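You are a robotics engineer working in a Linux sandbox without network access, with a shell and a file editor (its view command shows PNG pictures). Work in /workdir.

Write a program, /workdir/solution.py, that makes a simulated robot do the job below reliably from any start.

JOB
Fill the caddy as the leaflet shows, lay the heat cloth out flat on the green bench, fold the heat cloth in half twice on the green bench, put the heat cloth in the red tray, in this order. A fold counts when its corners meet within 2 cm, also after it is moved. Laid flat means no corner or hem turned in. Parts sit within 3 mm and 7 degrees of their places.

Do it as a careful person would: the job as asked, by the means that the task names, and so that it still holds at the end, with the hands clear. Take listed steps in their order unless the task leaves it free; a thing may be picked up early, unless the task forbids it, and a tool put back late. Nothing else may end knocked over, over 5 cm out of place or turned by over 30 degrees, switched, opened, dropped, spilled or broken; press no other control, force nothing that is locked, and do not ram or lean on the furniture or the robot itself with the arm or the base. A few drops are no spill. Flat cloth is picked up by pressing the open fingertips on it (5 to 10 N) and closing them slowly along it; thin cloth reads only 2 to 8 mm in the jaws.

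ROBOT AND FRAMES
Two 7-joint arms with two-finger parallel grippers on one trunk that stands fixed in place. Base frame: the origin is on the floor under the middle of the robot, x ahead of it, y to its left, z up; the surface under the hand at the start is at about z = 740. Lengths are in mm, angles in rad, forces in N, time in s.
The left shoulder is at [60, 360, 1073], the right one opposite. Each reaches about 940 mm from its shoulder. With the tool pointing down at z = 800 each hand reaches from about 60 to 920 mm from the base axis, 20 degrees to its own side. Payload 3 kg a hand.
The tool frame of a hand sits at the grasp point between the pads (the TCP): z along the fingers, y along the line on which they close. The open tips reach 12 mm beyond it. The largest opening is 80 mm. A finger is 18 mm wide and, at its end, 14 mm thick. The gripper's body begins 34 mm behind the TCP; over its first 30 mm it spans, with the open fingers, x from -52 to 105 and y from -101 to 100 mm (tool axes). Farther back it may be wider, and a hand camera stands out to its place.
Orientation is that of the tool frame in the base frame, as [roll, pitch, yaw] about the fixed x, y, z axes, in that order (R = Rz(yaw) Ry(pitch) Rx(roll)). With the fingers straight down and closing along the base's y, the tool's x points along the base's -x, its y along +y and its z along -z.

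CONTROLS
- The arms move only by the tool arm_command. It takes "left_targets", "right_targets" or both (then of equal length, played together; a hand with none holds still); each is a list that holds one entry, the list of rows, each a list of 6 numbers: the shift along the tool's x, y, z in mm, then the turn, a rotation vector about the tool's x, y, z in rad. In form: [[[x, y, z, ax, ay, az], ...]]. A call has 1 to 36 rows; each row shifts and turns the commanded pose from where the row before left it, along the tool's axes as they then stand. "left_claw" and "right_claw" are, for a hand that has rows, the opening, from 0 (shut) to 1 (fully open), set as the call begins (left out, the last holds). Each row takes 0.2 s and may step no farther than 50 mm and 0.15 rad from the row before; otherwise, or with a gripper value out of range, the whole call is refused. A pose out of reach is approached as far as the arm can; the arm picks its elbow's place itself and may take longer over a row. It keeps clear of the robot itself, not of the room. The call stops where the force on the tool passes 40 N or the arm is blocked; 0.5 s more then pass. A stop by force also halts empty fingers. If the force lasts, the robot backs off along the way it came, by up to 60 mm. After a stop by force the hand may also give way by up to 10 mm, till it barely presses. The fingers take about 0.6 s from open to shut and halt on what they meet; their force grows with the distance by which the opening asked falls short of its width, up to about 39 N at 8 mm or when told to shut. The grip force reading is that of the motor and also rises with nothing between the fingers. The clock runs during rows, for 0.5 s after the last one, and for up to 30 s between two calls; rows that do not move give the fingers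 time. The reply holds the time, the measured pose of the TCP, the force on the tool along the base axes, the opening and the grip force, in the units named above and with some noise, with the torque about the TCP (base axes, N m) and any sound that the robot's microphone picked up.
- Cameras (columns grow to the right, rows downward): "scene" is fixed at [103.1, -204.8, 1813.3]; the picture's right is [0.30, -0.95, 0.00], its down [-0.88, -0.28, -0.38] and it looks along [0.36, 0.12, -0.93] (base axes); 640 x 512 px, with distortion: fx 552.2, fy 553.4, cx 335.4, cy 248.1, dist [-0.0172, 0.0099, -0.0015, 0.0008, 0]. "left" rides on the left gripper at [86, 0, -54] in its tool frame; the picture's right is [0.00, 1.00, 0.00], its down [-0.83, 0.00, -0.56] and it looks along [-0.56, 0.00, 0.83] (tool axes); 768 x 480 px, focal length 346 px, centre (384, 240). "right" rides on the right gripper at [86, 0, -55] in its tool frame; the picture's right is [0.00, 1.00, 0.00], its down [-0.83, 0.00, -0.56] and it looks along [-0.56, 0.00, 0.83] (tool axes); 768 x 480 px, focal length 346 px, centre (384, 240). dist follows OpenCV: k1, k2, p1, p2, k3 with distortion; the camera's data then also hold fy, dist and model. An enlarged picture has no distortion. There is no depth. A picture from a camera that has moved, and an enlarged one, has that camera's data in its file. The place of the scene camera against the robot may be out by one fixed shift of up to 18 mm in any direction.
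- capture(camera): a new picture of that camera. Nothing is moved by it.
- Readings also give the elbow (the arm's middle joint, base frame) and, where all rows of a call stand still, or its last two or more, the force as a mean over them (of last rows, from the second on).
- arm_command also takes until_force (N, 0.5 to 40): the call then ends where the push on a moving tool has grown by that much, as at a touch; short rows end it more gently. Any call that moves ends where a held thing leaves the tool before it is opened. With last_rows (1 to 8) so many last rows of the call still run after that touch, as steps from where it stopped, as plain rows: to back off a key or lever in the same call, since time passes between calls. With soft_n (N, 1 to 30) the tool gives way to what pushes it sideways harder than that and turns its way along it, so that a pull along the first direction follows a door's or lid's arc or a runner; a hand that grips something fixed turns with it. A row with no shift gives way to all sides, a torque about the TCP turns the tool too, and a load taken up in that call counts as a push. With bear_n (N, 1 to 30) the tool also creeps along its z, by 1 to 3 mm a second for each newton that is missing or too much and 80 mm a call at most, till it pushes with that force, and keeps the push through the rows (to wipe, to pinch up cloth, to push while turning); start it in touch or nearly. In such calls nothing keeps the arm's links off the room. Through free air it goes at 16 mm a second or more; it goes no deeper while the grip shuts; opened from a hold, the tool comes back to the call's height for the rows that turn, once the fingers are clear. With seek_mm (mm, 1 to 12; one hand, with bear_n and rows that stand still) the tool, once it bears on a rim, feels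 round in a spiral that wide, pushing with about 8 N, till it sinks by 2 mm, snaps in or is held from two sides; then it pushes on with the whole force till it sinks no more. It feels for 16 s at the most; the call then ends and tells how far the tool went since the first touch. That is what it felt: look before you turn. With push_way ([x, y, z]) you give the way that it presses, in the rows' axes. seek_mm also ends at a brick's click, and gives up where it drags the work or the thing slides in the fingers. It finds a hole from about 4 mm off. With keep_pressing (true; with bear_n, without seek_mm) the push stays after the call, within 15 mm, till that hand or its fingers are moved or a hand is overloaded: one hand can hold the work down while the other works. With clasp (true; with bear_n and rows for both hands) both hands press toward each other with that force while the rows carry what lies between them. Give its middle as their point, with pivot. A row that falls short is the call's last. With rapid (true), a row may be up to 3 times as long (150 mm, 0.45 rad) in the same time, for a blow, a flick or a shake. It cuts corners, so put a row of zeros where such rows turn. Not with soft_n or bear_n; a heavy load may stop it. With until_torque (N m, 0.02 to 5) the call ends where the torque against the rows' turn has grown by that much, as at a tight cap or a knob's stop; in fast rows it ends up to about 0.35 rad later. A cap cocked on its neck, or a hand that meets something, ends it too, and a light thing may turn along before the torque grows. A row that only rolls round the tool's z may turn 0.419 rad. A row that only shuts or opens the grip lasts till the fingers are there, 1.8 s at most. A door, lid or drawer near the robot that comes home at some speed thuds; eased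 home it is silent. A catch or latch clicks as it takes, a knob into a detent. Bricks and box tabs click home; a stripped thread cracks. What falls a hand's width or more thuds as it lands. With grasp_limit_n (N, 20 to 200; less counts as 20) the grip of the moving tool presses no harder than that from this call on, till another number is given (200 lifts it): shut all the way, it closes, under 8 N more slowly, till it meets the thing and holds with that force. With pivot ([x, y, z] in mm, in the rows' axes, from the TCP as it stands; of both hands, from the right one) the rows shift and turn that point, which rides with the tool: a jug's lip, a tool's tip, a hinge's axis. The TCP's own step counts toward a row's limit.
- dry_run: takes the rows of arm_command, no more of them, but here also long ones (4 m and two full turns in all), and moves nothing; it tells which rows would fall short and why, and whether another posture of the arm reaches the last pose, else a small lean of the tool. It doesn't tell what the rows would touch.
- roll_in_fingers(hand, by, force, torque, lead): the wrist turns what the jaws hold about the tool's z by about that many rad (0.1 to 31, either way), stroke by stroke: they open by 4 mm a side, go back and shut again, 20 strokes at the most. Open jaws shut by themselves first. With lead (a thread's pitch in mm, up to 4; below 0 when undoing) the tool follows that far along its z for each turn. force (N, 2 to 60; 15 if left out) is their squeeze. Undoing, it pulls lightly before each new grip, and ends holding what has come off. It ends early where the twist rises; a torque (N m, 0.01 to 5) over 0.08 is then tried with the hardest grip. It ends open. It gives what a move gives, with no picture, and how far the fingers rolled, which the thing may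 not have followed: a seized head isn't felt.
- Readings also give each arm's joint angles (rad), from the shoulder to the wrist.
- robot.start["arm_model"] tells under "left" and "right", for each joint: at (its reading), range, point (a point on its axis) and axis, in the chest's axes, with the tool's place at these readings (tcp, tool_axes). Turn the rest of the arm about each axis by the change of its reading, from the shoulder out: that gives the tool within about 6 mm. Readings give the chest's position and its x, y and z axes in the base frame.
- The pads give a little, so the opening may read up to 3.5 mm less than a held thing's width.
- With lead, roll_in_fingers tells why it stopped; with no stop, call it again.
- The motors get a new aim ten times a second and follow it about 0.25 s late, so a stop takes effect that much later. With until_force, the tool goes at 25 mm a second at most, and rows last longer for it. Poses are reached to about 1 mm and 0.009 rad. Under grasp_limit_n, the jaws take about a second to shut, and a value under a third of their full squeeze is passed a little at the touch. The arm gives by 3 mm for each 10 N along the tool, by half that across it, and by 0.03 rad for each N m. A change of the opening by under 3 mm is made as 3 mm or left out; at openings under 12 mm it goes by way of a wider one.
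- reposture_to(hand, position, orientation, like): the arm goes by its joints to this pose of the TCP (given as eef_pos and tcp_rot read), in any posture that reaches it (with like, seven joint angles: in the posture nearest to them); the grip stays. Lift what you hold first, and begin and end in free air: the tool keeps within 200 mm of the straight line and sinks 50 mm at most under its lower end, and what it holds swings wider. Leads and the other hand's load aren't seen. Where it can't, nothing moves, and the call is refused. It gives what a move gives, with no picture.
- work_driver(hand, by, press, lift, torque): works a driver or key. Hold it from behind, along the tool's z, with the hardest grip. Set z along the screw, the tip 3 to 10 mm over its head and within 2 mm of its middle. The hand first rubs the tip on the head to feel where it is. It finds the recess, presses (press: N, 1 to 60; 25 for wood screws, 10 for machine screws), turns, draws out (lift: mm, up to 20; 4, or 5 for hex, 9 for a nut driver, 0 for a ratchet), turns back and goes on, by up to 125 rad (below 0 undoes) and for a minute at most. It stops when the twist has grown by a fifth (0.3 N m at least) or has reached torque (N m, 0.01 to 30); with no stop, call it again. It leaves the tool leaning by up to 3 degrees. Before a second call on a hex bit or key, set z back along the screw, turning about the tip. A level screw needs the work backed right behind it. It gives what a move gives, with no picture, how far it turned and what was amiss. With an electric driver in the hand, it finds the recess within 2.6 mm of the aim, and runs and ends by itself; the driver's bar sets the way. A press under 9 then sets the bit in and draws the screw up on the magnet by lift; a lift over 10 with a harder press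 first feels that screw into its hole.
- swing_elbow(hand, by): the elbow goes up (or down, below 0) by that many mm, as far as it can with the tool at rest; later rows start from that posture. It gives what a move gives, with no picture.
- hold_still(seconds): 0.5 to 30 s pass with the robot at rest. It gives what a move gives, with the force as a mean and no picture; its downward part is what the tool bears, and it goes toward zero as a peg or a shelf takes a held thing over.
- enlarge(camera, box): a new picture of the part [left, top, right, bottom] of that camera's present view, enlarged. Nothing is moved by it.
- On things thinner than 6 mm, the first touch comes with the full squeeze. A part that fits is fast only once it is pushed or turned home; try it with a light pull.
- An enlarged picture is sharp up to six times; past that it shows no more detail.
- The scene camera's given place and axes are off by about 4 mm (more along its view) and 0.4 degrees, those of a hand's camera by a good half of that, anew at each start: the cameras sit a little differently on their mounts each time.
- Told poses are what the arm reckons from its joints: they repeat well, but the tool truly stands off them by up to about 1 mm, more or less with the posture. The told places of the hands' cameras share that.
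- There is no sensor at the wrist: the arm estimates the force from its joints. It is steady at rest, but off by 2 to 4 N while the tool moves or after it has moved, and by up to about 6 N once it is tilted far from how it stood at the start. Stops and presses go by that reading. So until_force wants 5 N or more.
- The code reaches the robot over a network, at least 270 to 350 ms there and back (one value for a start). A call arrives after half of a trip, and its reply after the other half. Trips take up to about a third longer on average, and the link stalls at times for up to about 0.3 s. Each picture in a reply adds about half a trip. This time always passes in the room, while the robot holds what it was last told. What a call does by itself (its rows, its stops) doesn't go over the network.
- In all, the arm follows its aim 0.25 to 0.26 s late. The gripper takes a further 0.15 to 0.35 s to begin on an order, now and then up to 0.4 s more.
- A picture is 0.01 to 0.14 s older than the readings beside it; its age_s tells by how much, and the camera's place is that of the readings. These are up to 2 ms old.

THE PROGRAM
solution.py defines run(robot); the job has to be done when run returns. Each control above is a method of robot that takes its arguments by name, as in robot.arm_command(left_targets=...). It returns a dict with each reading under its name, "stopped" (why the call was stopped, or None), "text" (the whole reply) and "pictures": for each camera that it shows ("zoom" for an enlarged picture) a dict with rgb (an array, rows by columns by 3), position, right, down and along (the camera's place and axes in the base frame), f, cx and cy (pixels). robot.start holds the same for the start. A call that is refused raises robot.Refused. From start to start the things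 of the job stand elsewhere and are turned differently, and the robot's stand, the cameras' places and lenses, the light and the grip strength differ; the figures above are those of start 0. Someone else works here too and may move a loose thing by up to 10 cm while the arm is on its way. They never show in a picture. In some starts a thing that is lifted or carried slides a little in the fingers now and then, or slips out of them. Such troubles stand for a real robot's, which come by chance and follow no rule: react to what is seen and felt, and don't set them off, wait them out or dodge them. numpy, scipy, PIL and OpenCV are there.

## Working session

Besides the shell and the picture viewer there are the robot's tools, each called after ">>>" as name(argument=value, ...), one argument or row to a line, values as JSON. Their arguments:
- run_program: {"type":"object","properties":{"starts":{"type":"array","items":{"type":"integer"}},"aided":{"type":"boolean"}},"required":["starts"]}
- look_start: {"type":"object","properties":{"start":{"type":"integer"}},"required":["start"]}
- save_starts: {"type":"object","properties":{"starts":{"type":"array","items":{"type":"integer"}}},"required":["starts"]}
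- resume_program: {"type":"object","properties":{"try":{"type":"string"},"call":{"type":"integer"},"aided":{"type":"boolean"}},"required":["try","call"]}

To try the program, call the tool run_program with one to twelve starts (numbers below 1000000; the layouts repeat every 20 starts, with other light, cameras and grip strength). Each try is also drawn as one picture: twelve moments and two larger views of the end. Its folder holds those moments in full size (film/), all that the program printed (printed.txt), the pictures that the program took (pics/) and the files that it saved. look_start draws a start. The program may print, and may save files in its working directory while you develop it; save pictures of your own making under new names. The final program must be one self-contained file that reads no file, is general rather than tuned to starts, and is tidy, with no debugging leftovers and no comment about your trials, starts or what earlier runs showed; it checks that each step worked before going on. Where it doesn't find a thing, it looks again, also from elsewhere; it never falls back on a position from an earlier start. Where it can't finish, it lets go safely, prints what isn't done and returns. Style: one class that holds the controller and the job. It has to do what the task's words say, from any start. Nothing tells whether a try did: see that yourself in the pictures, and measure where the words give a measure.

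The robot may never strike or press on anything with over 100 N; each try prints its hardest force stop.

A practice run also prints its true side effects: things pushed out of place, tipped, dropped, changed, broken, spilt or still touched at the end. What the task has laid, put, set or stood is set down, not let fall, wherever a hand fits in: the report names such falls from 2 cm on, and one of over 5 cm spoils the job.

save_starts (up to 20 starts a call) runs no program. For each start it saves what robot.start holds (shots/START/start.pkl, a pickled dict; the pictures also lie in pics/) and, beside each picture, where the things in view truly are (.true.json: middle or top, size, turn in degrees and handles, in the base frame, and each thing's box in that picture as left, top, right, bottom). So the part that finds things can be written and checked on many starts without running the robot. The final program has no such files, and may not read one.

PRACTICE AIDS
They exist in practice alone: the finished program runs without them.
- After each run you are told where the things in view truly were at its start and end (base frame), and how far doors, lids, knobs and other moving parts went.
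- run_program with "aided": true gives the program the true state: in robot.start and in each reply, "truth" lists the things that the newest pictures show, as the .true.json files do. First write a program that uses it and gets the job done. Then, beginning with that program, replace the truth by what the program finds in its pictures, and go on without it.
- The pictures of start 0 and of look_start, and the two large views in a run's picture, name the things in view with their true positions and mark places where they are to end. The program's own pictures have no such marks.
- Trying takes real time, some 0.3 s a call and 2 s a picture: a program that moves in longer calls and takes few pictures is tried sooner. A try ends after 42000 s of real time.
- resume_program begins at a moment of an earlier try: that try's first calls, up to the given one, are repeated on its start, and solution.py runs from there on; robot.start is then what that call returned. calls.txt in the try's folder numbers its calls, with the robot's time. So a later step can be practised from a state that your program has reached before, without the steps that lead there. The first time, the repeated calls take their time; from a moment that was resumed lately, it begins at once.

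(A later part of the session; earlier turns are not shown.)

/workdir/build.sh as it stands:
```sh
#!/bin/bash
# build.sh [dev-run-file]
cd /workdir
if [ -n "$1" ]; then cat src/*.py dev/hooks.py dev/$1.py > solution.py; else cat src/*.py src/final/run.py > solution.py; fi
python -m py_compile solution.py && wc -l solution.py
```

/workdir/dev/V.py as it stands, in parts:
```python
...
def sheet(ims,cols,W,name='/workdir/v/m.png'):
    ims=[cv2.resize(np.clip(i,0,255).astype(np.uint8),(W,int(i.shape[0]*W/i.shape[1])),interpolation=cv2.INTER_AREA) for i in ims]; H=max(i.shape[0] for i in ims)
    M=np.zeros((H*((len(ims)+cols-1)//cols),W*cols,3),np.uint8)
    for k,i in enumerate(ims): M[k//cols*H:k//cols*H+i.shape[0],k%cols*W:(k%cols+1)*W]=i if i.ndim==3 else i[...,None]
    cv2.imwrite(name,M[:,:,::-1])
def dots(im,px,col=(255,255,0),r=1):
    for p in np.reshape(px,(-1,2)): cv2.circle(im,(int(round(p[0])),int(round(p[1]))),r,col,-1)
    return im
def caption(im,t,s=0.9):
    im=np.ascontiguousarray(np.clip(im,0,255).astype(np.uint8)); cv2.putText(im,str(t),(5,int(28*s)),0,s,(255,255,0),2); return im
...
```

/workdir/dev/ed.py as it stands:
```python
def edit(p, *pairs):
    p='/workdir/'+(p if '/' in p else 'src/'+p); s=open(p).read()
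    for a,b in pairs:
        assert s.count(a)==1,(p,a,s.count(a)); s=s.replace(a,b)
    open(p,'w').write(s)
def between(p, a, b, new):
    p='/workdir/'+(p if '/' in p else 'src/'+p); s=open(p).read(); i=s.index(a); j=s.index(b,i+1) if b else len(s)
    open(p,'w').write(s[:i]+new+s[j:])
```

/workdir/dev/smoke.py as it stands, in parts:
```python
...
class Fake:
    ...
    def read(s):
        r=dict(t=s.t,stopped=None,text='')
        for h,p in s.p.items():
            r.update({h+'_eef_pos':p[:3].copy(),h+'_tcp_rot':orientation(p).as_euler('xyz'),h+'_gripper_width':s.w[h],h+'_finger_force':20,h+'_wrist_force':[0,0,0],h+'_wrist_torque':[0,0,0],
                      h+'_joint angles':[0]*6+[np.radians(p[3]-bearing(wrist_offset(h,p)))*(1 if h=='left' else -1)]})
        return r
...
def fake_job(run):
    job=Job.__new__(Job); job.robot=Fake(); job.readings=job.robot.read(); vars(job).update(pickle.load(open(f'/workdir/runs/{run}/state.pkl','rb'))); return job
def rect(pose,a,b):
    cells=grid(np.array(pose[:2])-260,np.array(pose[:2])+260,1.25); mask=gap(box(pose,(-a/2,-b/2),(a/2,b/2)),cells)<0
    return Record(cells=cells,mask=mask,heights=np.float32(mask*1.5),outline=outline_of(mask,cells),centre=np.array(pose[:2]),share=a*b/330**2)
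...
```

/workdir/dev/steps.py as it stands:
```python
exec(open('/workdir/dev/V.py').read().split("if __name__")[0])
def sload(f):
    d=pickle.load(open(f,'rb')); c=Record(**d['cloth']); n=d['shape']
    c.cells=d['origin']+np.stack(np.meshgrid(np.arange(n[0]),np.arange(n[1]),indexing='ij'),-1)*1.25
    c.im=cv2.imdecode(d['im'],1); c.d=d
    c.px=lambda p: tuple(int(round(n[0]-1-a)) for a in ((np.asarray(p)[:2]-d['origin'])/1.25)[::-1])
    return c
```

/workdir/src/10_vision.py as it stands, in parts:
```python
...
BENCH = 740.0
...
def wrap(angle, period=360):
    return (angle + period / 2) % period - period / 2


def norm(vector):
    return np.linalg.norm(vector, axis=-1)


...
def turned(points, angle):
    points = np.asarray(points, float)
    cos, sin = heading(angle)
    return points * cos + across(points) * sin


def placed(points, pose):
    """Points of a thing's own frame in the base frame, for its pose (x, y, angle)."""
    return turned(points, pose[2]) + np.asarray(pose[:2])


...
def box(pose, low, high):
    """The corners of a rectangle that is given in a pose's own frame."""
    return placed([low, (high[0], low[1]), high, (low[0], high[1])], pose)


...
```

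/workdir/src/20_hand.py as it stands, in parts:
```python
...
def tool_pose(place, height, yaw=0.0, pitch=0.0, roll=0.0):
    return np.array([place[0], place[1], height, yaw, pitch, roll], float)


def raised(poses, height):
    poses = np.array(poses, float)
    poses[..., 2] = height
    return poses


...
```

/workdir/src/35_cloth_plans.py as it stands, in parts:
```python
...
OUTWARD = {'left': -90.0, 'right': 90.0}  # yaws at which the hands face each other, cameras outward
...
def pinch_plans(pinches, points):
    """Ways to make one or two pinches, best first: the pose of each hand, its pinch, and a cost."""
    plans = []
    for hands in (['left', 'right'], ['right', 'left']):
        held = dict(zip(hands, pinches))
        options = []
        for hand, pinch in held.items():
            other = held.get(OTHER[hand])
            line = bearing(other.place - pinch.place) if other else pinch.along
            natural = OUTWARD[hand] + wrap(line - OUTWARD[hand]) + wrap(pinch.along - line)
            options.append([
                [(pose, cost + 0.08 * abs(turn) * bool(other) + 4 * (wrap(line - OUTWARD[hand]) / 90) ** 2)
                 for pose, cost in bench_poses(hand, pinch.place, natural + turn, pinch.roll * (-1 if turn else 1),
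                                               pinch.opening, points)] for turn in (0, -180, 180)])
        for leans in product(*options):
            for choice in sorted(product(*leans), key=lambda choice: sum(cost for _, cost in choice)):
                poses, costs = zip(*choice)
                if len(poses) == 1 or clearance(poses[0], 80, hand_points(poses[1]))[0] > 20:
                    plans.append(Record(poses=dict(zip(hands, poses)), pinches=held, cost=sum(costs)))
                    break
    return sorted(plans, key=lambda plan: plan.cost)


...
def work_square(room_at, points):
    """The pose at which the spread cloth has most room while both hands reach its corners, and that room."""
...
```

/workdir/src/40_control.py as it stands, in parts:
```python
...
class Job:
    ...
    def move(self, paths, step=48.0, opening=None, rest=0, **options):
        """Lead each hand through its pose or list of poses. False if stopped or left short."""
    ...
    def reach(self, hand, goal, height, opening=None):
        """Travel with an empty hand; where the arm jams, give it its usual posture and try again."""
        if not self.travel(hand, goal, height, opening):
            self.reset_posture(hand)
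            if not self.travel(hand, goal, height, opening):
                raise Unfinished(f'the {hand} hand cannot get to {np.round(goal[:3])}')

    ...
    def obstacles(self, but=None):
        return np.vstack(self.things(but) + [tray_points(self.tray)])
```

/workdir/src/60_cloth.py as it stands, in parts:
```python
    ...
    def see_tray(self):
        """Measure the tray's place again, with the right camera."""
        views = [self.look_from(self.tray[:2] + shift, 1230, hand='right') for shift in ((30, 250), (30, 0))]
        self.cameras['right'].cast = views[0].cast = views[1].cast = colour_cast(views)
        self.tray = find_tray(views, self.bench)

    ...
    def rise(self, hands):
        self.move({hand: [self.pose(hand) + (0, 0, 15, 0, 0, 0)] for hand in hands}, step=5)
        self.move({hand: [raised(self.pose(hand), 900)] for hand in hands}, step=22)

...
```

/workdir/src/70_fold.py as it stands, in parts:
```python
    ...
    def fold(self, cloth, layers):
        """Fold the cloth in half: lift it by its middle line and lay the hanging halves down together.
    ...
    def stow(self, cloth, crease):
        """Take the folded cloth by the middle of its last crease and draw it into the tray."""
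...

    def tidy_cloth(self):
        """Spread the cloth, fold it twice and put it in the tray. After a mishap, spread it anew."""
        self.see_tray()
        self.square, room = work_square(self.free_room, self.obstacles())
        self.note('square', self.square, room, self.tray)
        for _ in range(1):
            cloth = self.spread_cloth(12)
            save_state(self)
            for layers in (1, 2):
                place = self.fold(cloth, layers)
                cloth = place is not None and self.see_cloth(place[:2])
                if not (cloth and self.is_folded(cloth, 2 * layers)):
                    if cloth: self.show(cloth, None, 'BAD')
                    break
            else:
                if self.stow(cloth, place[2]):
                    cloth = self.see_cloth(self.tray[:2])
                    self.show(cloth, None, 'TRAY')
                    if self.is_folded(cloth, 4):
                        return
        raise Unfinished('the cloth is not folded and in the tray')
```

```bash
cd /workdir && cat > /tmp/e.py <<'EOF'
exec(open('/workdir/dev/ed.py').read())
between('dev/smoke.py',"    p=job.fold(",None,'''    if job.loose: job.loose=[]
    p=job.fold(rect(job.square,330,330),1); p2=job.fold(rect(p,165,330),2) if p is not None else None; ok=p2 is not None and job.stow(rect(p2,165,165),p2[2]); print(run,job.square,room.round(),p,p2,ok,job.tray.round(),round(time.time()-t,1))
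''')
EOF
python /tmp/e.py; python dev/smoke.py $(cd runs; ls 036*/state.pkl 033*/state.pkl | cut -d/ -f1)
```

```text
1896 solution.py
033_start0 [ 470. -100.   15.] 47.0 [490. -70.  30.] [470. -90. -60.] True [ 440. -468.    0.] 0.3
033_start10 [510. -10.   0.] 94.0 [470. -10.  30.] [470. -90. -60.] True [ 440. -384.    0.] 0.3
033_start14 [520. -70.   0.] 25.0 [570.  10.  30.] [510. -70. -60.] True [ 536. -375.    0.] 0.3
033_start15 [460.   0.  15.] 19.0 [550.  10.  15.] [470. -50. -75.] True [ 440. -336.    0.] 0.3
033_start16 [510. -60.   0.] 22.0 [550. -10.  30.] [510. -70. -60.] True [ 539. -366.    0.] 0.3
033_start17 [ 520. -100.    0.] -2.0 None None False [ 542. -378.    0.] 0.4
033_start18 [460. -30.   0.] 17.0 [590. -30.  60.] [490. -50. -30.] True [ 488. -333.    0.] 0.3
033_start19 [570. -10.   0.] 34.0 [610. -10.  30.] [570. -50. -60.] True [ 587. -387.    0.] 0.3
033_start23 [550. -20.   0.] 36.0 [470. -10.  60.] [470. -50. -30.] True [ 443. -336.    0.] 0.3
033_start3 [530. -10.  -5.] 34.0 [470. -10.   0.] [ 470.  -30. -270.] True [ 440. -330.    0.] 0.3
033_start4 [ 520. -100.    5.] 21.0 [650. -70.  30.] [ 510. -130.  -60.] True [ 539. -414.    0.] 0.3
033_start6 [490. -50.  10.] 24.0 [490. -70.   0.] [470. -70.  90.] True [ 497. -384.    0.] 0.3
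036_start101 [530.  20.   0.] 40.0 [570. -30.  30.] [530. -90. -60.] True [ 545. -435.    0.] 0.3
036_start103 [550. -20.   0.] 36.0 [470. -10.  60.] [470. -50. -30.] True [ 440. -336.    0.] 0.3
036_start104 [ 530. -100.   10.] 24.0 [610. -90.  30.] [ 510. -130.  -60.] True [ 533. -435.    0.] 0.3
036_start105 [ 490. -100.    0.] 5.0 None None False [ 539. -387.    0.] 0.5
036_start106 [480. -80.   0.] 30.0 [470. -70.   0.] [470. -70.  90.] True [ 488. -390.    0.] 0.3
036_start107 [ 490. -130.    0.] 24.0 [610. -90.  30.] [ 470. -130.  -60.] True [ 440. -435.    0.] 0.3
036_start108 [530.  30.   0.] 35.0 [530.  30.   0.] [490.  30.  90.] True [ 539. -285.    0.] 0.3
036_start110 [550. -60.  -5.] 40.0 [470. -10.  30.] [470. -90. -60.] True [ 440. -384.    0.] 0.3
036_start111 [520. -20.   0.] 33.0 [470. -10.   0.] [ 470.  -30. -270.] True [ 494. -333.    0.] 0.3
036_start112 [470. -20.   0.] 23.0 [470. -10.   0.] [470. -30.  90.] True [ 494. -333.    0.] 0.3
```

```bash
cd /workdir && cat > /tmp/e.py <<'EOF'
exec(open('/workdir/dev/ed.py').read())
edit('35_cloth_plans.py',("4 * (wrap(line - OUTWARD[hand]) / 90) ** 2","4 * (wrap(line - OUTWARD[hand] + 20) / 90) ** 2"))
EOF
python /tmp/e.py; cat > dev/plotlay.py <<'EOF'
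import sys; A=sys.argv[1:]; exec(open('/workdir/dev/smoke.py').read().split("if __name__")[0])
ims=[]
for run in A:
    job=fake_job(run); job.loose=[]; sq,room=work_square(job.free_room,job.obstacles())
    im=np.zeros((450,650,3),np.uint8); px=lambda p: np.int32(np.stack([(700-p[...,1])/2,(1050-p[...,0])/2],-1))
    cv2.fillConvexPoly(im,px(job.bench),(40,70,40)); dots(im,px(job.obstacles()),(255,200,100),1); cv2.polylines(im,[px(box(sq,(-165,-165),(165,165)))],True,(255,255,255))
    ims.append(caption(im,f'{run} {room:.0f}',0.6))
sheet(ims,2,650)
EOF
python dev/plotlay.py 033_start17 036_start105 033_start18 033_start15
```

```text
1896 solution.py
```

View /workdir/v/m.png

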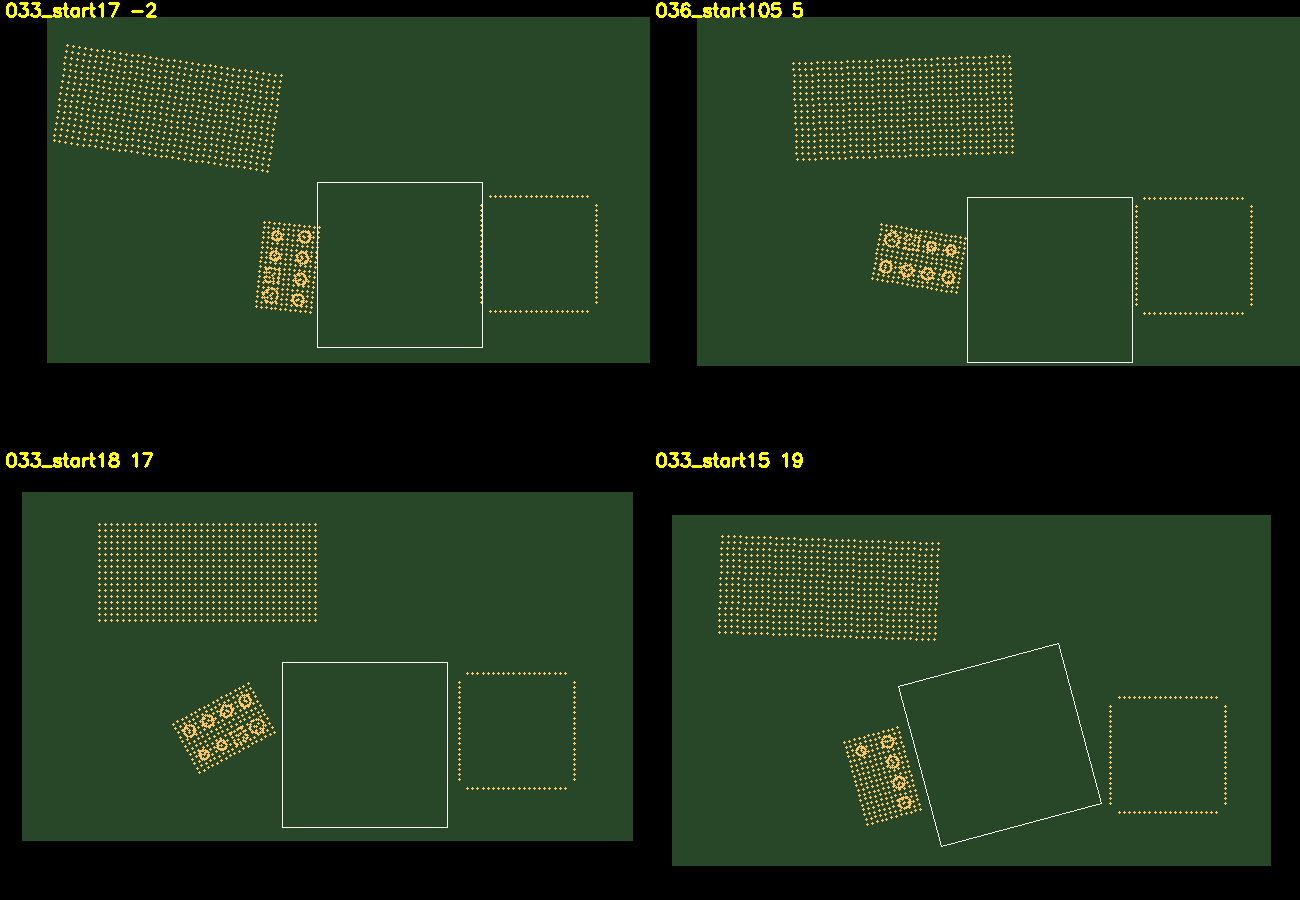

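```bash
cd /workdir && cat > /tmp/e.py <<'EOF'
exec(open('/workdir/dev/ed.py').read())
edit('70_fold.py',
("    def tidy_cloth(self):",'''    def slide_tray(self, goal):
        """Push the tray sideways to a place, by its right wall, with the open fingers."""
        shift = turned(goal - self.tray[:2], -self.tray[2])[1]
        touch = -113 - np.sign(shift) * 11
        start, end, clear = (tool_pose(placed((0, touch + y), self.tray), BENCH + 26, self.tray[2] + 90)
                             for y in (-np.sign(shift) * 20, shift, shift - np.sign(shift) * 8))
        self.reach('right', raised(start, 830), 950, 70)
        self.move({'right': [start, end, clear]}, step=8)
        self.rise(['right'])
        self.see_tray()
        self.note('tray', self.tray, goal)

    def tidy_cloth(self):'''),
("""        self.square, room = work_square(self.free_room, self.obstacles())
""","""        home = self.tray[:2]
        if work_square(self.free_room, self.obstacles())[1] < 32:
            self.slide_tray(placed((0, -90), self.tray))
        self.square, room = work_square(self.free_room, self.obstacles())
"""),
("""                if self.stow(cloth, place[2]):
""","""                if self.stow(cloth, place[2]):
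                    if norm(self.tray[:2] - home) > 20:
                        self.slide_tray(home)
"""))
edit('dev/smoke.py',("    if job.loose: job.loose=[]\n","    job.loose=[]; job.square,room=work_square(job.free_room,job.obstacles())\n    if room<32: job.see_tray=lambda: None; job.slide_tray(placed((0,-90),job.tray)); job.tray[1]-=90; job.square,room=work_square(job.free_room,job.obstacles())\n"))
EOF
python /tmp/e.py; python dev/smoke.py 033_start17 036_start105 033_start18 033_start15 036_start104 036_start107 036_start112; ./build.sh run_all
```

```text
1913 solution.py
033_start17 [ 530. -140.    0.] 35.0 [ 510. -150.    0.] [ 470. -110.  -90.] True [ 542. -468.    0.] 4.6
036_start105 [ 540. -140.   10.] 29.0 [ 570. -130.   45.] [ 530. -130.  -45.] True [ 539. -477.    0.] 4.8
033_start18 [510. -60.  15.] 38.0 [490. -70.  30.] [470. -90. -60.] True [ 488. -423.    0.] 4.9
033_start15 [520. -90.   0.] 56.0 [510. -50.  15.] [470. -90. -75.] True [ 440. -426.    0.] 4.9
036_start104 [ 540. -190.    5.] 41.0 [ 570. -150.   30.] [ 510. -130.  -60.] True [ 533. -525.    0.] 4.2
036_start107 [ 510. -140.   20.] 53.0 [ 610. -110.   30.] [ 470. -130.  -60.] True [ 440. -525.    0.] 4.8
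036_start112 [ 470. -120.    0.] 23.0 [510. -30.  30.] [470. -90. -60.] True [ 494. -423.    0.] 5.2
1913 solution.py
```

>>> run_program(
  starts=[113,114,115,116,117,118,119,120,121,122,123,125],
  aided=true,
)

```text
start 113: the program ran to its end; ended at 605 s after 264 calls; force stops 2, the hardest at 203 N; side effects: kit tray was pushed out of place; picture: runs/043_start113/film.png
truly, at the start (base frame, mm): wooden caddy middle [434.0, 157.0, 757.0], turned -64.0 degrees; green stringer tube middle [513.0, 323.0, 797.0], turned -61.0 degrees; red stringer tube middle [577.0, 330.0, 797.0], turned -77.0 degrees; blue stringer tube middle [555.0, 253.0, 797.0], turned -76.0 degrees; black stringer tube middle [595.0, 168.0, 797.0], turned -117.0 degrees; short candle middle [292.0, 378.0, 779.0], turned -63.0 degrees; short candle middle [433.0, 373.0, 779.0], turned -110.0 degrees; candle block middle [311.0, 76.0, 765.0], turned -175.0 degrees; glue bottle middle [300.0, 159.0, 784.0], turned -57.0 degrees; heat cloth middle [472.0, -73.0, 758.0], its own corners [[408.0, 42.0, 742.0], [391.0, -92.0, 744.0], [482.0, -220.0, 741.0], [561.0, 18.0, 741.0]], 36% lying open; green bench top [570.0, -57.0, 740.0], turned 90.0 degrees; kit tray top [440.0, -435.0, 744.0], turned -90.0 degrees; leaflet middle [757.0, 215.0, 873.0], turned -94.0 degrees; red tray middle [440.0, -435.0, 755.0], turned -90.0 degrees
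truly, at the end (base frame, mm): wooden caddy middle [433.0, 154.0, 757.0], turned -65.0 degrees; green stringer tube middle [486.0, 108.0, 805.0], turned -62.0 degrees; red stringer tube middle [433.0, 223.0, 805.0], turned -78.0 degrees; blue stringer tube middle [467.0, 147.0, 805.0], turned -69.0 degrees; black stringer tube middle [450.0, 184.0, 805.0], turned -112.0 degrees; short candle middle [382.0, 196.0, 787.0], turned -160.0 degrees; short candle middle [401.0, 159.0, 787.0], turned -104.0 degrees; candle block middle [415.0, 125.0, 773.0], turned 115.0 degrees; glue bottle middle [433.0, 88.0, 792.0], turned -52.0 degrees; heat cloth middle [460.0, -205.0, 760.0], its own corners [[396.0, -205.0, 741.0], [418.0, -218.0, 742.0], [545.0, -132.0, 741.0], [518.0, -132.0, 741.0]], 21% lying open; green bench top [570.0, -57.0, 740.0], turned 90.0 degrees; kit tray top [440.0, -520.0, 744.0], turned -90.0 degrees; red tray middle [440.0, -520.0, 755.0], turned -90.0 degrees

start 114: the program ran to its end; ended at 1025 s after 442 calls; force stops 4, the hardest at 69 N; side effects: kit tray was pushed out of place; picture: runs/043_start114/film.png
truly, at the start (base frame, mm): wooden caddy middle [510.0, 473.0, 757.0], turned 88.0 degrees; green stringer tube middle [600.0, 276.0, 797.0], turned -82.0 degrees; red stringer tube middle [542.0, 294.0, 797.0], turned -83.0 degrees; blue stringer tube middle [667.0, 150.0, 797.0], turned -113.0 degrees; black stringer tube middle [661.0, 247.0, 797.0], turned -76.0 degrees; short candle middle [417.0, 463.0, 779.0], turned -115.0 degrees; short candle middle [429.0, 338.0, 779.0], turned -78.0 degrees; candle block middle [605.0, 424.0, 765.0], turned 99.0 degrees; glue bottle middle [537.0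, 239.0, 784.0], turned 91.0 degrees; heat cloth middle [547.0, -54.0, 759.0], its own corners [[515.0, 38.0, 748.0], [447.0, -61.0, 751.0], [546.0, -197.0, 741.0], [639.0, -23.0, 741.0]], 34% lying open; green bench top [670.0, -7.0, 740.0], turned 90.0 degrees; kit tray top [540.0, -385.0, 744.0], turned -90.0 degrees; leaflet middle [850.0, 299.0, 873.0], turned -101.0 degrees; red tray middle [540.0, -385.0, 755.0], turned -90.0 degrees
truly, at the end (base frame, mm): wooden caddy middle [509.0, 470.0, 757.0], turned 88.0 degrees; green stringer tube middle [483.0, 535.0, 805.0], turned -84.0 degrees; red stringer tube middle [477.0, 408.0, 805.0], turned -85.0 degrees; blue stringer tube middle [481.0, 493.0, 805.0], turned -115.0 degrees; black stringer tube middle [479.0, 450.0, 805.0], turned -77.0 degrees; short candle middle [535.0, 450.0, 787.0], turned -105.0 degrees; short candle middle [534.0, 409.0, 787.0], turned -79.0 degrees; candle block middle [538.0, 487.0, 773.0], turned 88.0 degrees; glue bottle middle [538.0, 529.0, 792.0], turned 89.0 degrees; heat cloth middle [508.0, -17.0, 744.0], its own corners [[404.0, 41.0, 742.0], [408.0, 42.0, 741.0], [404.0, 29.0, 742.0], [423.0, -1.0, 766.0]], 27% lying open; green bench top [670.0, -7.0, 740.0], turned 90.0 degrees; kit tray top [539.0, -470.0, 744.0], turned -90.0 degrees; red tray middle [539.0, -470.0, 755.0], turned -90.0 degrees

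start 115: the program ran to its end; ended at 783 s after 355 calls; force stops 3, the hardest at 65 N; side effects: kit tray was pushed out of place; picture: runs/043_start115/film.png
truly, at the start (base frame, mm): wooden caddy middle [396.0, 235.0, 757.0], turned -165.0 degrees; green stringer tube middle [642.0, 458.0, 797.0], turned -66.0 degrees; red stringer tube middle [553.0, 395.0, 797.0], turned -90.0 degrees; blue stringer tube middle [550.0, 313.0, 797.0], turned -81.0 degrees; black stringer tube middle [554.0, 252.0, 797.0], turned -112.0 degrees; short candle middle [328.0, 518.0, 779.0], turned -118.0 degrees; short candle middle [266.0, 372.0, 779.0], turned -93.0 degrees; candle block middle [417.0, 360.0, 765.0], turned -73.0 degrees; glue bottle middle [415.0, 455.0, 784.0], turned -114.0 degrees; heat cloth middle [448.0, 10.0, 760.0], its own corners [[416.0, 89.0, 767.0], [362.0, -9.0, 745.0], [439.0, -132.0, 741.0], [575.0, 84.0, 741.0]], 34% lying open; green bench top [570.0, 43.0, 740.0], turned 90.0 degrees; kit tray top [440.0, -335.0, 744.0], turned -90.0 degrees; leaflet middle [773.0, 340.0, 873.0], turned -91.0 degrees; red tray middle [440.0, -335.0, 755.0], turned -90.0 degrees
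truly, at the end (base frame, mm): wooden caddy middle [406.0, 244.0, 757.0], turned -162.0 degrees; green stringer tube middle [354.0, 197.0, 805.0], turned -64.0 degrees; red stringer tube middle [474.0, 237.0, 805.0], turned -85.0 degrees; blue stringer tube middle [395.0, 211.0, 805.0], turned -77.0 degrees; black stringer tube middle [434.0, 223.0, 805.0], turned -110.0 degrees; short candle middle [453.0, 289.0, 787.0], turned -119.0 degrees; short candle middle [415.0, 277.0, 787.0], turned 5.0 degrees; candle block middle [379.0, 265.0, 773.0], turned -73.0 degrees; glue bottle middle [339.0, 253.0, 792.0], turned -110.0 degrees; heat cloth middle [488.0, -24.0, 745.0], its own corners [[454.0, 88.0, 743.0], [456.0, 85.0, 741.0], [382.0, 26.0, 741.0], [385.0, 23.0, 751.0]], 29% lying open; green bench top [570.0, 43.0, 740.0], turned 90.0 degrees; kit tray top [440.0, -419.0, 744.0], turned -90.0 degrees; red tray middle [440.0, -419.0, 755.0], turned -90.0 degrees

start 116: the program ran to its end; ended at 589 s after 263 calls; force stops 2, the hardest at 74 N; side effects: kit tray was pushed out of place; picture: runs/043_start116/film.png
truly, at the start (base frame, mm): wooden caddy middle [519.0, 327.0, 757.0], turned -82.0 degrees; green stringer tube middle [617.0, 415.0, 797.0], turned -101.0 degrees; red stringer tube middle [622.0, 293.0, 797.0], turned -71.0 degrees; blue stringer tube middle [617.0, 201.0, 797.0], turned -62.0 degrees; black stringer tube middle [615.0, 124.0, 797.0], turned -69.0 degrees; short candle middle [412.0, 466.0, 779.0], turned -113.0 degrees; short candle middle [356.0, 261.0, 779.0], turned -127.0 degrees; candle block middle [559.0, 172.0, 765.0], turned -37.0 degrees; glue bottle middle [445.0, 543.0,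 784.0], turned 109.0 degrees; heat cloth middle [537.0, -24.0, 759.0], its own corners [[526.0, 71.0, 747.0], [455.0, -52.0, 741.0], [499.0, -168.0, 741.0], [672.0, 14.0, 741.0]], 30% lying open; green bench top [670.0, -7.0, 740.0], turned 90.0 degrees; kit tray top [540.0, -385.0, 744.0], turned -90.0 degrees; leaflet middle [829.0, 302.0, 873.0], turned -99.0 degrees; red tray middle [540.0, -385.0, 755.0], turned -90.0 degrees
truly, at the end (base frame, mm): wooden caddy middle [519.0, 328.0, 757.0], turned -83.0 degrees; green stringer tube middle [556.0, 269.0, 805.0], turned -104.0 degrees; red stringer tube middle [539.0, 394.0, 805.0], turned -71.0 degrees; blue stringer tube middle [550.0, 311.0, 805.0], turned -63.0 degrees; black stringer tube middle [545.0, 352.0, 805.0], turned -62.0 degrees; short candle middle [490.0, 343.0, 787.0], turned -150.0 degrees; short candle middle [484.0, 384.0, 787.0], turned -128.0 degrees; candle block middle [493.0, 306.0, 773.0], turned -82.0 degrees; glue bottle middle [500.0, 264.0, 792.0], turned 107.0 degrees; heat cloth middle [499.0, -71.0, 745.0], its own corners [[400.0, -46.0, 746.0], [411.0, -49.0, 741.0], [389.0, -18.0, 741.0], [379.0, -63.0, 743.0]], 29% lying open; green bench top [670.0, -7.0, 740.0], turned 90.0 degrees; kit tray top [541.0, -470.0, 744.0], turned -90.0 degrees; red tray middle [541.0, -470.0, 755.0], turned -90.0 degrees

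start 117: the program ran to its end; ended at 827 s after 352 calls; force stops 2, the hardest at 179 N; side effects: kit tray was pushed out of place; picture: runs/043_start117/film.png
truly, at the start (base frame, mm): wooden caddy middle [512.0, 123.0, 757.0], turned 175.0 degrees; green stringer tube middle [654.0, 380.0, 797.0], turned -55.0 degrees; red stringer tube middle [596.0, 215.0, 797.0], turned -72.0 degrees; blue stringer tube middle [625.0, 321.0, 797.0], turned -81.0 degrees; black stringer tube middle [775.0, 93.0, 797.0], turned -86.0 degrees; short candle middle [499.0, 435.0, 779.0], turned -122.0 degrees; short candle middle [500.0, 377.0, 779.0], turned -97.0 degrees; candle block middle [413.0, 454.0, 765.0], turned -136.0 degrees; glue bottle middle [628.0, 451.0, 784.0], turned 21.0 degrees; heat cloth middle [622.0, -56.0, 759.0], its own corners [[585.0, 23.0, 746.0], [533.0, -115.0, 741.0], [651.0, -112.0, 769.0], [701.0, -35.0, 741.0]], 32% lying open; green bench top [670.0, -7.0, 740.0], turned 90.0 degrees; kit tray top [540.0, -385.0, 744.0], turned -90.0 degrees; red tray middle [540.0, -385.0, 755.0], turned -90.0 degrees; leaflet middle [835.0, 365.0, 873.0], turned -97.0 degrees
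truly, at the end (base frame, mm): wooden caddy middle [516.0, 123.0, 757.0], turned 175.0 degrees; green stringer tube middle [450.0, 101.0, 805.0], turned -56.0 degrees; red stringer tube middle [575.0, 89.0, 805.0], turned -70.0 degrees; blue stringer tube middle [492.0, 97.0, 805.0], turned -82.0 degrees; black stringer tube middle [534.0, 92.0, 805.0], turned -86.0 degrees; short candle middle [537.0, 148.0, 787.0], turned -110.0 degrees; short candle middle [578.0, 146.0, 787.0], turned -103.0 degrees; candle block middle [500.0, 152.0, 773.0], turned 175.0 degrees; glue bottle middle [458.0, 157.0, 792.0], turned 21.0 degrees; heat cloth middle [652.0, -147.0, 743.0], its own corners [[715.0, -324.0, 745.0], [472.0, -282.0, 741.0], [516.0, 40.0, 741.0], [778.0, -71.0, 746.0]], 87% lying open; green bench top [670.0, -7.0, 740.0], turned 90.0 degrees; kit tray top [540.0, -470.0, 744.0], turned -90.0 degrees; red tray middle [540.0, -470.0, 755.0], turned -90.0 degrees

start 118: the program ran to its end; ended at 343 s after 147 calls; force stops 0; side effects: none; picture: runs/043_start118/film.png
truly, at the start (base frame, mm): wooden caddy middle [499.0, 246.0, 757.0], turned -61.0 degrees; green stringer tube middle [542.0, 391.0, 797.0], turned -92.0 degrees; red stringer tube middle [613.0, 414.0, 797.0], turned -76.0 degrees; blue stringer tube middle [666.0, 189.0, 797.0], turned -113.0 degrees; black stringer tube middle [646.0, 279.0, 797.0], turned -71.0 degrees; short candle middle [447.0, 481.0, 779.0], turned -109.0 degrees; short candle middle [404.0, 381.0, 779.0], turned -57.0 degrees; candle block middle [334.0, 321.0, 765.0], turned -173.0 degrees; glue bottle middle [351.0, 153.0, 784.0], turned 48.0 degrees; heat cloth middle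 [537.0, 56.0, 761.0], its own corners [[473.0, 131.0, 751.0], [480.0, -6.0, 741.0], [583.0, -83.0, 741.0], [626.0, 169.0, 742.0]], 35% lying open; green bench top [620.0, 43.0, 740.0], turned 90.0 degrees; kit tray top [490.0, -335.0, 744.0], turned -90.0 degrees; leaflet middle [811.0, 290.0, 873.0], turned -91.0 degrees; red tray middle [490.0, -335.0, 755.0], turned -90.0 degrees
truly, at the end (base frame, mm): wooden caddy middle [501.0, 243.0, 757.0], turned -63.0 degrees; green stringer tube middle [556.0, 200.0, 805.0], turned -94.0 degrees; red stringer tube middle [498.0, 312.0, 805.0], turned -76.0 degrees; blue stringer tube middle [536.0, 237.0, 805.0], turned -115.0 degrees; black stringer tube middle [517.0, 274.0, 805.0], turned -73.0 degrees; short candle middle [449.0, 283.0, 787.0], turned -109.0 degrees; short candle middle [467.0, 247.0, 787.0], turned -104.0 degrees; candle block middle [485.0, 214.0, 773.0], turned -153.0 degrees; glue bottle middle [297.0, 148.0, 754.0], turned 95.0 degrees; heat cloth middle [537.0, 56.0, 761.0], its own corners [[473.0, 131.0, 751.0], [480.0, -6.0, 741.0], [583.0, -83.0, 741.0], [626.0, 169.0, 742.0]], 35% lying open; green bench top [620.0, 43.0, 740.0], turned 90.0 degrees; kit tray top [490.0, -335.0, 744.0], turned -90.0 degrees; red tray middle [490.0, -335.0, 755.0], turned -90.0 degrees

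start 119: the program ran to its end; ended at 1006 s after 413 calls; force stops 0; side effects: none; picture: runs/043_start119/film.png
truly, at the start (base frame, mm): wooden caddy middle [578.0, 426.0, 757.0], turned 76.0 degrees; green stringer tube middle [776.0, 330.0, 797.0], turned -57.0 degrees; red stringer tube middle [631.0, 206.0, 797.0], turned -79.0 degrees; blue stringer tube middle [681.0, 282.0, 797.0], turned -117.0 degrees; black stringer tube middle [722.0, 161.0, 797.0], turned -107.0 degrees; short candle middle [415.0, 391.0, 779.0], turned -85.0 degrees; short candle middle [462.0, 390.0, 779.0], turned -52.0 degrees; candle block middle [571.0, 244.0, 765.0], turned -140.0 degrees; glue bottle middle [776.0, 179.0, 784.0], turned 174.0 degrees; heat cloth middle [570.0, -36.0, 760.0], its own corners [[539.0, 56.0, 749.0], [489.0, -58.0, 742.0], [560.0, -187.0, 741.0], [682.0, 15.0, 741.0]], 32% lying open; green bench top [720.0, -7.0, 740.0], turned 90.0 degrees; kit tray top [590.0, -385.0, 744.0], turned -90.0 degrees; red tray middle [590.0, -385.0, 755.0], turned -90.0 degrees
truly, at the end (base frame, mm): wooden caddy middle [572.0, 414.0, 757.0], turned 74.0 degrees; green stringer tube middle [564.0, 482.0, 805.0], turned -58.0 degrees; red stringer tube middle [528.0, 362.0, 805.0], turned -82.0 degrees; blue stringer tube middle [551.0, 442.0, 805.0], turned -119.0 degrees; black stringer tube middle [540.0, 402.0, 805.0], turned -109.0 degrees; short candle middle [582.0, 349.0, 787.0], turned -78.0 degrees; short candle middle [593.0, 387.0, 787.0], turned 72.0 degrees; candle block middle [605.0, 425.0, 773.0], turned -106.0 degrees; glue bottle middle [725.0, 199.0, 754.0], turned -113.0 degrees; heat cloth middle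 [570.0, -36.0, 760.0], its own corners [[539.0, 56.0, 749.0], [489.0, -58.0, 742.0], [560.0, -187.0, 741.0], [682.0, 15.0, 741.0]], 32% lying open; green bench top [720.0, -7.0, 740.0], turned 90.0 degrees; kit tray top [590.0, -385.0, 744.0], turned -90.0 degrees; leaflet middle [925.0, 229.0, 873.0], turned -91.0 degrees; red tray middle [590.0, -385.0, 755.0], turned -90.0 degrees

start 120: the program ran to its end; ended at 968 s after 400 calls; force stops 3, the hardest at 80 N; side effects: none; picture: runs/043_start120/film.png
truly, at the start (base frame, mm): wooden caddy middle [434.0, 250.0, 757.0], turned 25.0 degrees; green stringer tube middle [587.0, 342.0, 797.0], turned -83.0 degrees; red stringer tube middle [608.0, 216.0, 797.0], turned -75.0 degrees; blue stringer tube middle [428.0, 53.0, 797.0], turned -102.0 degrees; black stringer tube middle [591.0, 126.0, 797.0], turned -124.0 degrees; short candle middle [283.0, 350.0, 779.0], turned -97.0 degrees; short candle middle [257.0, 141.0, 779.0], turned -62.0 degrees; candle block middle [532.0, 37.0, 765.0], turned -132.0 degrees; glue bottle middle [347.0, -111.0, 784.0], turned 85.0 degrees; heat cloth middle [491.0, -115.0, 759.0], its own corners [[451.0, -11.0, 741.0], [424.0, -156.0, 753.0], [492.0, -268.0, 753.0], [606.0, -71.0, 741.0]], 37% lying open; green bench top [570.0, -107.0, 740.0], turned 90.0 degrees; kit tray top [440.0, -485.0, 744.0], turned -90.0 degrees; leaflet middle [771.0, 85.0, 873.0], turned -80.0 degrees; red tray middle [440.0, -485.0, 755.0], turned -90.0 degrees
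truly, at the end (base frame, mm): wooden caddy middle [434.0, 248.0, 757.0], turned 24.0 degrees; green stringer tube middle [480.0, 300.0, 805.0], turned -83.0 degrees; red stringer tube middle [365.0, 248.0, 805.0], turned -76.0 degrees; blue stringer tube middle [441.0, 282.0, 805.0], turned -104.0 degrees; black stringer tube middle [403.0, 265.0, 805.0], turned -126.0 degrees; short candle middle [428.0, 214.0, 787.0], turned -126.0 degrees; short candle middle [391.0, 198.0, 787.0], turned -63.0 degrees; candle block middle [463.0, 229.0, 773.0], turned -156.0 degrees; glue bottle middle [500.0, 247.0, 792.0], turned 84.0 degrees; heat cloth middle [446.0, -97.0, 743.0], its own corners [[653.0, -215.0, 741.0], [536.0, 93.0, 756.0], [251.0, 30.0, 741.0], [327.0, -287.0, 742.0]], 91% lying open; green bench top [570.0, -107.0, 740.0], turned 90.0 degrees; kit tray top [440.0, -485.0, 744.0], turned -90.0 degrees; leaflet middle [771.0, 85.0, 873.0], turned -80.0 degrees; red tray middle [440.0, -485.0, 755.0], turned -90.0 degrees

start 121: the program ran to its end; ended at 510 s after 264 calls; force stops 0; side effects: none; picture: runs/043_start121/film.png
truly, at the start (base frame, mm): wooden caddy middle [622.0, 442.0, 757.0], turned 170.0 degrees; green stringer tube middle [615.0, 309.0, 797.0], turned -89.0 degrees; red stringer tube middle [674.0, 297.0, 797.0], turned -68.0 degrees; blue stringer tube middle [591.0, 164.0, 797.0], turned -65.0 degrees; black stringer tube middle [718.0, 58.0, 797.0], turned -79.0 degrees; short candle middle [504.0, 272.0, 779.0], turned -123.0 degrees; short candle middle [383.0, 342.0, 779.0], turned -121.0 degrees; candle block middle [603.0, 235.0, 765.0], turned 101.0 degrees; glue bottle middle [425.0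, 175.0, 784.0], turned -49.0 degrees; heat cloth middle [546.0, -106.0, 760.0], its own corners [[539.0, -5.0, 741.0], [491.0, -136.0, 753.0], [505.0, -260.0, 762.0], [667.0, -60.0, 741.0]], 37% lying open; green bench top [670.0, -57.0, 740.0], turned 90.0 degrees; kit tray top [540.0, -435.0, 744.0], turned -90.0 degrees; leaflet middle [867.0, 215.0, 873.0], turned -89.0 degrees; red tray middle [540.0, -435.0, 755.0], turned -90.0 degrees
truly, at the end (base frame, mm): wooden caddy middle [627.0, 439.0, 757.0], turned 168.0 degrees; green stringer tube middle [560.0, 425.0, 805.0], turned -97.0 degrees; red stringer tube middle [684.0, 399.0, 805.0], turned -69.0 degrees; blue stringer tube middle [601.0, 416.0, 805.0], turned -66.0 degrees; black stringer tube middle [643.0, 407.0, 805.0], turned -81.0 degrees; short candle middle [652.0, 463.0, 787.0], turned -101.0 degrees; short candle middle [692.0, 455.0, 787.0], turned -124.0 degrees; candle block middle [615.0, 471.0, 773.0], turned 168.0 degrees; glue bottle middle [452.0, 157.0, 754.0], turned 2.0 degrees; heat cloth middle [546.0, -106.0, 760.0], its own corners [[539.0, -5.0, 741.0], [491.0, -136.0, 753.0], [505.0, -260.0, 762.0], [667.0, -60.0, 741.0]], 37% lying open; green bench top [670.0, -57.0, 740.0], turned 90.0 degrees; kit tray top [540.0, -435.0, 744.0], turned -90.0 degrees; red tray middle [540.0, -435.0, 755.0], turned -90.0 degrees; leaflet middle [867.0, 215.0, 873.0], turned -89.0 degrees

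start 122: the program ran to its end; ended at 667 s after 301 calls; force stops 0; side effects: none; picture: runs/043_start122/film.png
truly, at the start (base frame, mm): wooden caddy middle [596.0, 366.0, 757.0], turned 86.0 degrees; green stringer tube middle [702.0, 461.0, 797.0], turned -86.0 degrees; red stringer tube middle [698.0, 403.0, 797.0], turned -86.0 degrees; blue stringer tube middle [703.0, 346.0, 797.0], turned -56.0 degrees; black stringer tube middle [728.0, 124.0, 797.0], turned -104.0 degrees; short candle middle [531.0, 549.0, 779.0], turned -94.0 degrees; short candle middle [591.0, 498.0, 779.0], turned -55.0 degrees; candle block middle [506.0, 127.0, 765.0], turned -53.0 degrees; glue bottle middle [572.0, 576.0, 784.0], turned -100.0 degrees; heat cloth middle [589.0, 22.0, 760.0], its own corners [[553.0, 127.0, 747.0], [508.0, 3.0, 746.0], [546.0, -110.0, 741.0], [729.0, 63.0, 741.0]], 34% lying open; green bench top [720.0, 43.0, 740.0], turned 90.0 degrees; kit tray top [590.0, -335.0, 744.0], turned -90.0 degrees; red tray middle [590.0, -335.0, 755.0], turned -90.0 degrees
truly, at the end (base frame, mm): wooden caddy middle [597.0, 365.0, 757.0], turned 85.0 degrees; green stringer tube middle [576.0, 430.0, 805.0], turned -86.0 degrees; red stringer tube middle [563.0, 305.0, 805.0], turned -86.0 degrees; blue stringer tube middle [571.0, 389.0, 805.0], turned -57.0 degrees; black stringer tube middle [567.0, 347.0, 805.0], turned -104.0 degrees; short candle middle [619.0, 303.0, 787.0], turned -94.0 degrees; short candle middle [624.0, 343.0, 787.0], turned -82.0 degrees; candle block middle [627.0, 381.0, 773.0], turned -94.0 degrees; glue bottle middle [630.0, 421.0, 792.0], turned -100.0 degrees; heat cloth middle [582.0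, 24.0, 746.0], its own corners [[473.0, 49.0, 741.0], [476.0, 19.0, 741.0], [505.0, 110.0, 741.0], [503.0, 100.0, 750.0]], 28% lying open; green bench top [720.0, 43.0, 740.0], turned 90.0 degrees; kit tray top [590.0, -337.0, 744.0], turned -90.0 degrees; red tray middle [590.0, -337.0, 755.0], turned -90.0 degrees

start 123: the program ran to its end; ended at 1021 s after 419 calls; force stops 2, the hardest at 77 N; side effects: none; picture: runs/043_start123/film.png
truly, at the start (base frame, mm): wooden caddy middle [455.0, 296.0, 757.0], turned -107.0 degrees; green stringer tube middle [437.0, 440.0, 797.0], turned -109.0 degrees; red stringer tube middle [579.0, 364.0, 797.0], turned -104.0 degrees; blue stringer tube middle [564.0, 216.0, 797.0], turned -107.0 degrees; black stringer tube middle [669.0, 171.0, 797.0], turned -62.0 degrees; short candle middle [345.0, 414.0, 779.0], turned -54.0 degrees; short candle middle [426.0, 501.0, 779.0], turned -60.0 degrees; candle block middle [261.0, 315.0, 765.0], turned -32.0 degrees; glue bottle middle [310.0, 159.0, 784.0], turned 168.0 degrees; heat cloth middle [496.0, 13.0, 762.0], its own corners [[455.0, 98.0, 749.0], [431.0, -33.0, 743.0], [518.0, -133.0, 741.0], [519.0, 81.0, 741.0]], 29% lying open; green bench top [570.0, 43.0, 740.0], turned 90.0 degrees; kit tray top [440.0, -335.0, 744.0], turned -90.0 degrees; leaflet middle [713.0, 423.0, 873.0], turned -91.0 degrees; red tray middle [440.0, -335.0, 755.0], turned -90.0 degrees
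truly, at the end (base frame, mm): wooden caddy middle [456.0, 296.0, 757.0], turned -107.0 degrees; green stringer tube middle [464.0, 228.0, 805.0], turned -119.0 degrees; red stringer tube middle [502.0, 348.0, 805.0], turned -107.0 degrees; blue stringer tube middle [477.0, 267.0, 805.0], turned -110.0 degrees; black stringer tube middle [490.0, 308.0, 805.0], turned -65.0 degrees; short candle middle [448.0, 362.0, 787.0], turned 24.0 degrees; short candle middle [434.0, 323.0, 787.0], turned -88.0 degrees; candle block middle [424.0, 287.0, 773.0], turned -18.0 degrees; glue bottle middle [412.0, 247.0, 792.0], turned 151.0 degrees; heat cloth middle [542.0, -37.0, 743.0], its own corners [[710.0, 122.0, 748.0], [687.0, -189.0, 741.0], [388.0, -200.0, 741.0], [392.0, 130.0, 744.0]], 92% lying open; green bench top [570.0, 43.0, 740.0], turned 90.0 degrees; kit tray top [440.0, -335.0, 744.0], turned -90.0 degrees; red tray middle [440.0, -335.0, 755.0], turned -90.0 degrees

start 125: the program ran to its end; ended at 684 s after 306 calls; force stops 1, the hardest at 53 N; side effects: kit tray was pushed out of place; picture: runs/043_start125/film.png
truly, at the start (base frame, mm): wooden caddy middle [531.0, 165.0, 757.0], turned 81.0 degrees; green stringer tube middle [609.0, 420.0, 797.0], turned -71.0 degrees; red stringer tube middle [620.0, 305.0, 797.0], turned -116.0 degrees; blue stringer tube middle [691.0, 158.0, 797.0], turned -70.0 degrees; black stringer tube middle [665.0, 112.0, 797.0], turned -74.0 degrees; short candle middle [464.0, 464.0, 779.0], turned -91.0 degrees; short candle middle [431.0, 255.0, 779.0], turned -122.0 degrees; candle block middle [650.0, 478.0, 765.0], turned 20.0 degrees; glue bottle middle [556.0, 418.0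, 784.0], turned -143.0 degrees; heat cloth middle [563.0, -28.0, 759.0], its own corners [[559.0, 71.0, 750.0], [470.0, -29.0, 741.0], [527.0, -171.0, 741.0], [660.0, -26.0, 741.0]], 38% lying open; green bench top [670.0, -7.0, 740.0], turned 90.0 degrees; kit tray top [540.0, -385.0, 744.0], turned -90.0 degrees; leaflet middle [833.0, 195.0, 873.0], turned -88.0 degrees; red tray middle [540.0, -385.0, 755.0], turned -90.0 degrees
truly, at the end (base frame, mm): wooden caddy middle [531.0, 164.0, 757.0], turned 81.0 degrees; green stringer tube middle [513.0, 230.0, 805.0], turned -72.0 degrees; red stringer tube middle [492.0, 106.0, 805.0], turned -116.0 degrees; blue stringer tube middle [506.0, 189.0, 805.0], turned -70.0 degrees; black stringer tube middle [500.0, 148.0, 805.0], turned -75.0 degrees; short candle middle [548.0, 100.0, 787.0], turned -92.0 degrees; short candle middle [555.0, 140.0, 787.0], turned -122.0 degrees; candle block middle [562.0, 178.0, 773.0], turned -9.0 degrees; glue bottle middle [567.0, 217.0, 792.0], turned -143.0 degrees; heat cloth middle [491.0, -114.0, 747.0], its own corners [[398.0, -45.0, 747.0], [391.0, -57.0, 741.0], [494.0, 5.0, 741.0], [486.0, 6.0, 744.0]], 29% lying open; green bench top [670.0, -7.0, 740.0], turned 90.0 degrees; kit tray top [540.0, -468.0, 744.0], turned -90.0 degrees; red tray middle [540.0, -468.0, 755.0], turned -90.0 degrees
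```

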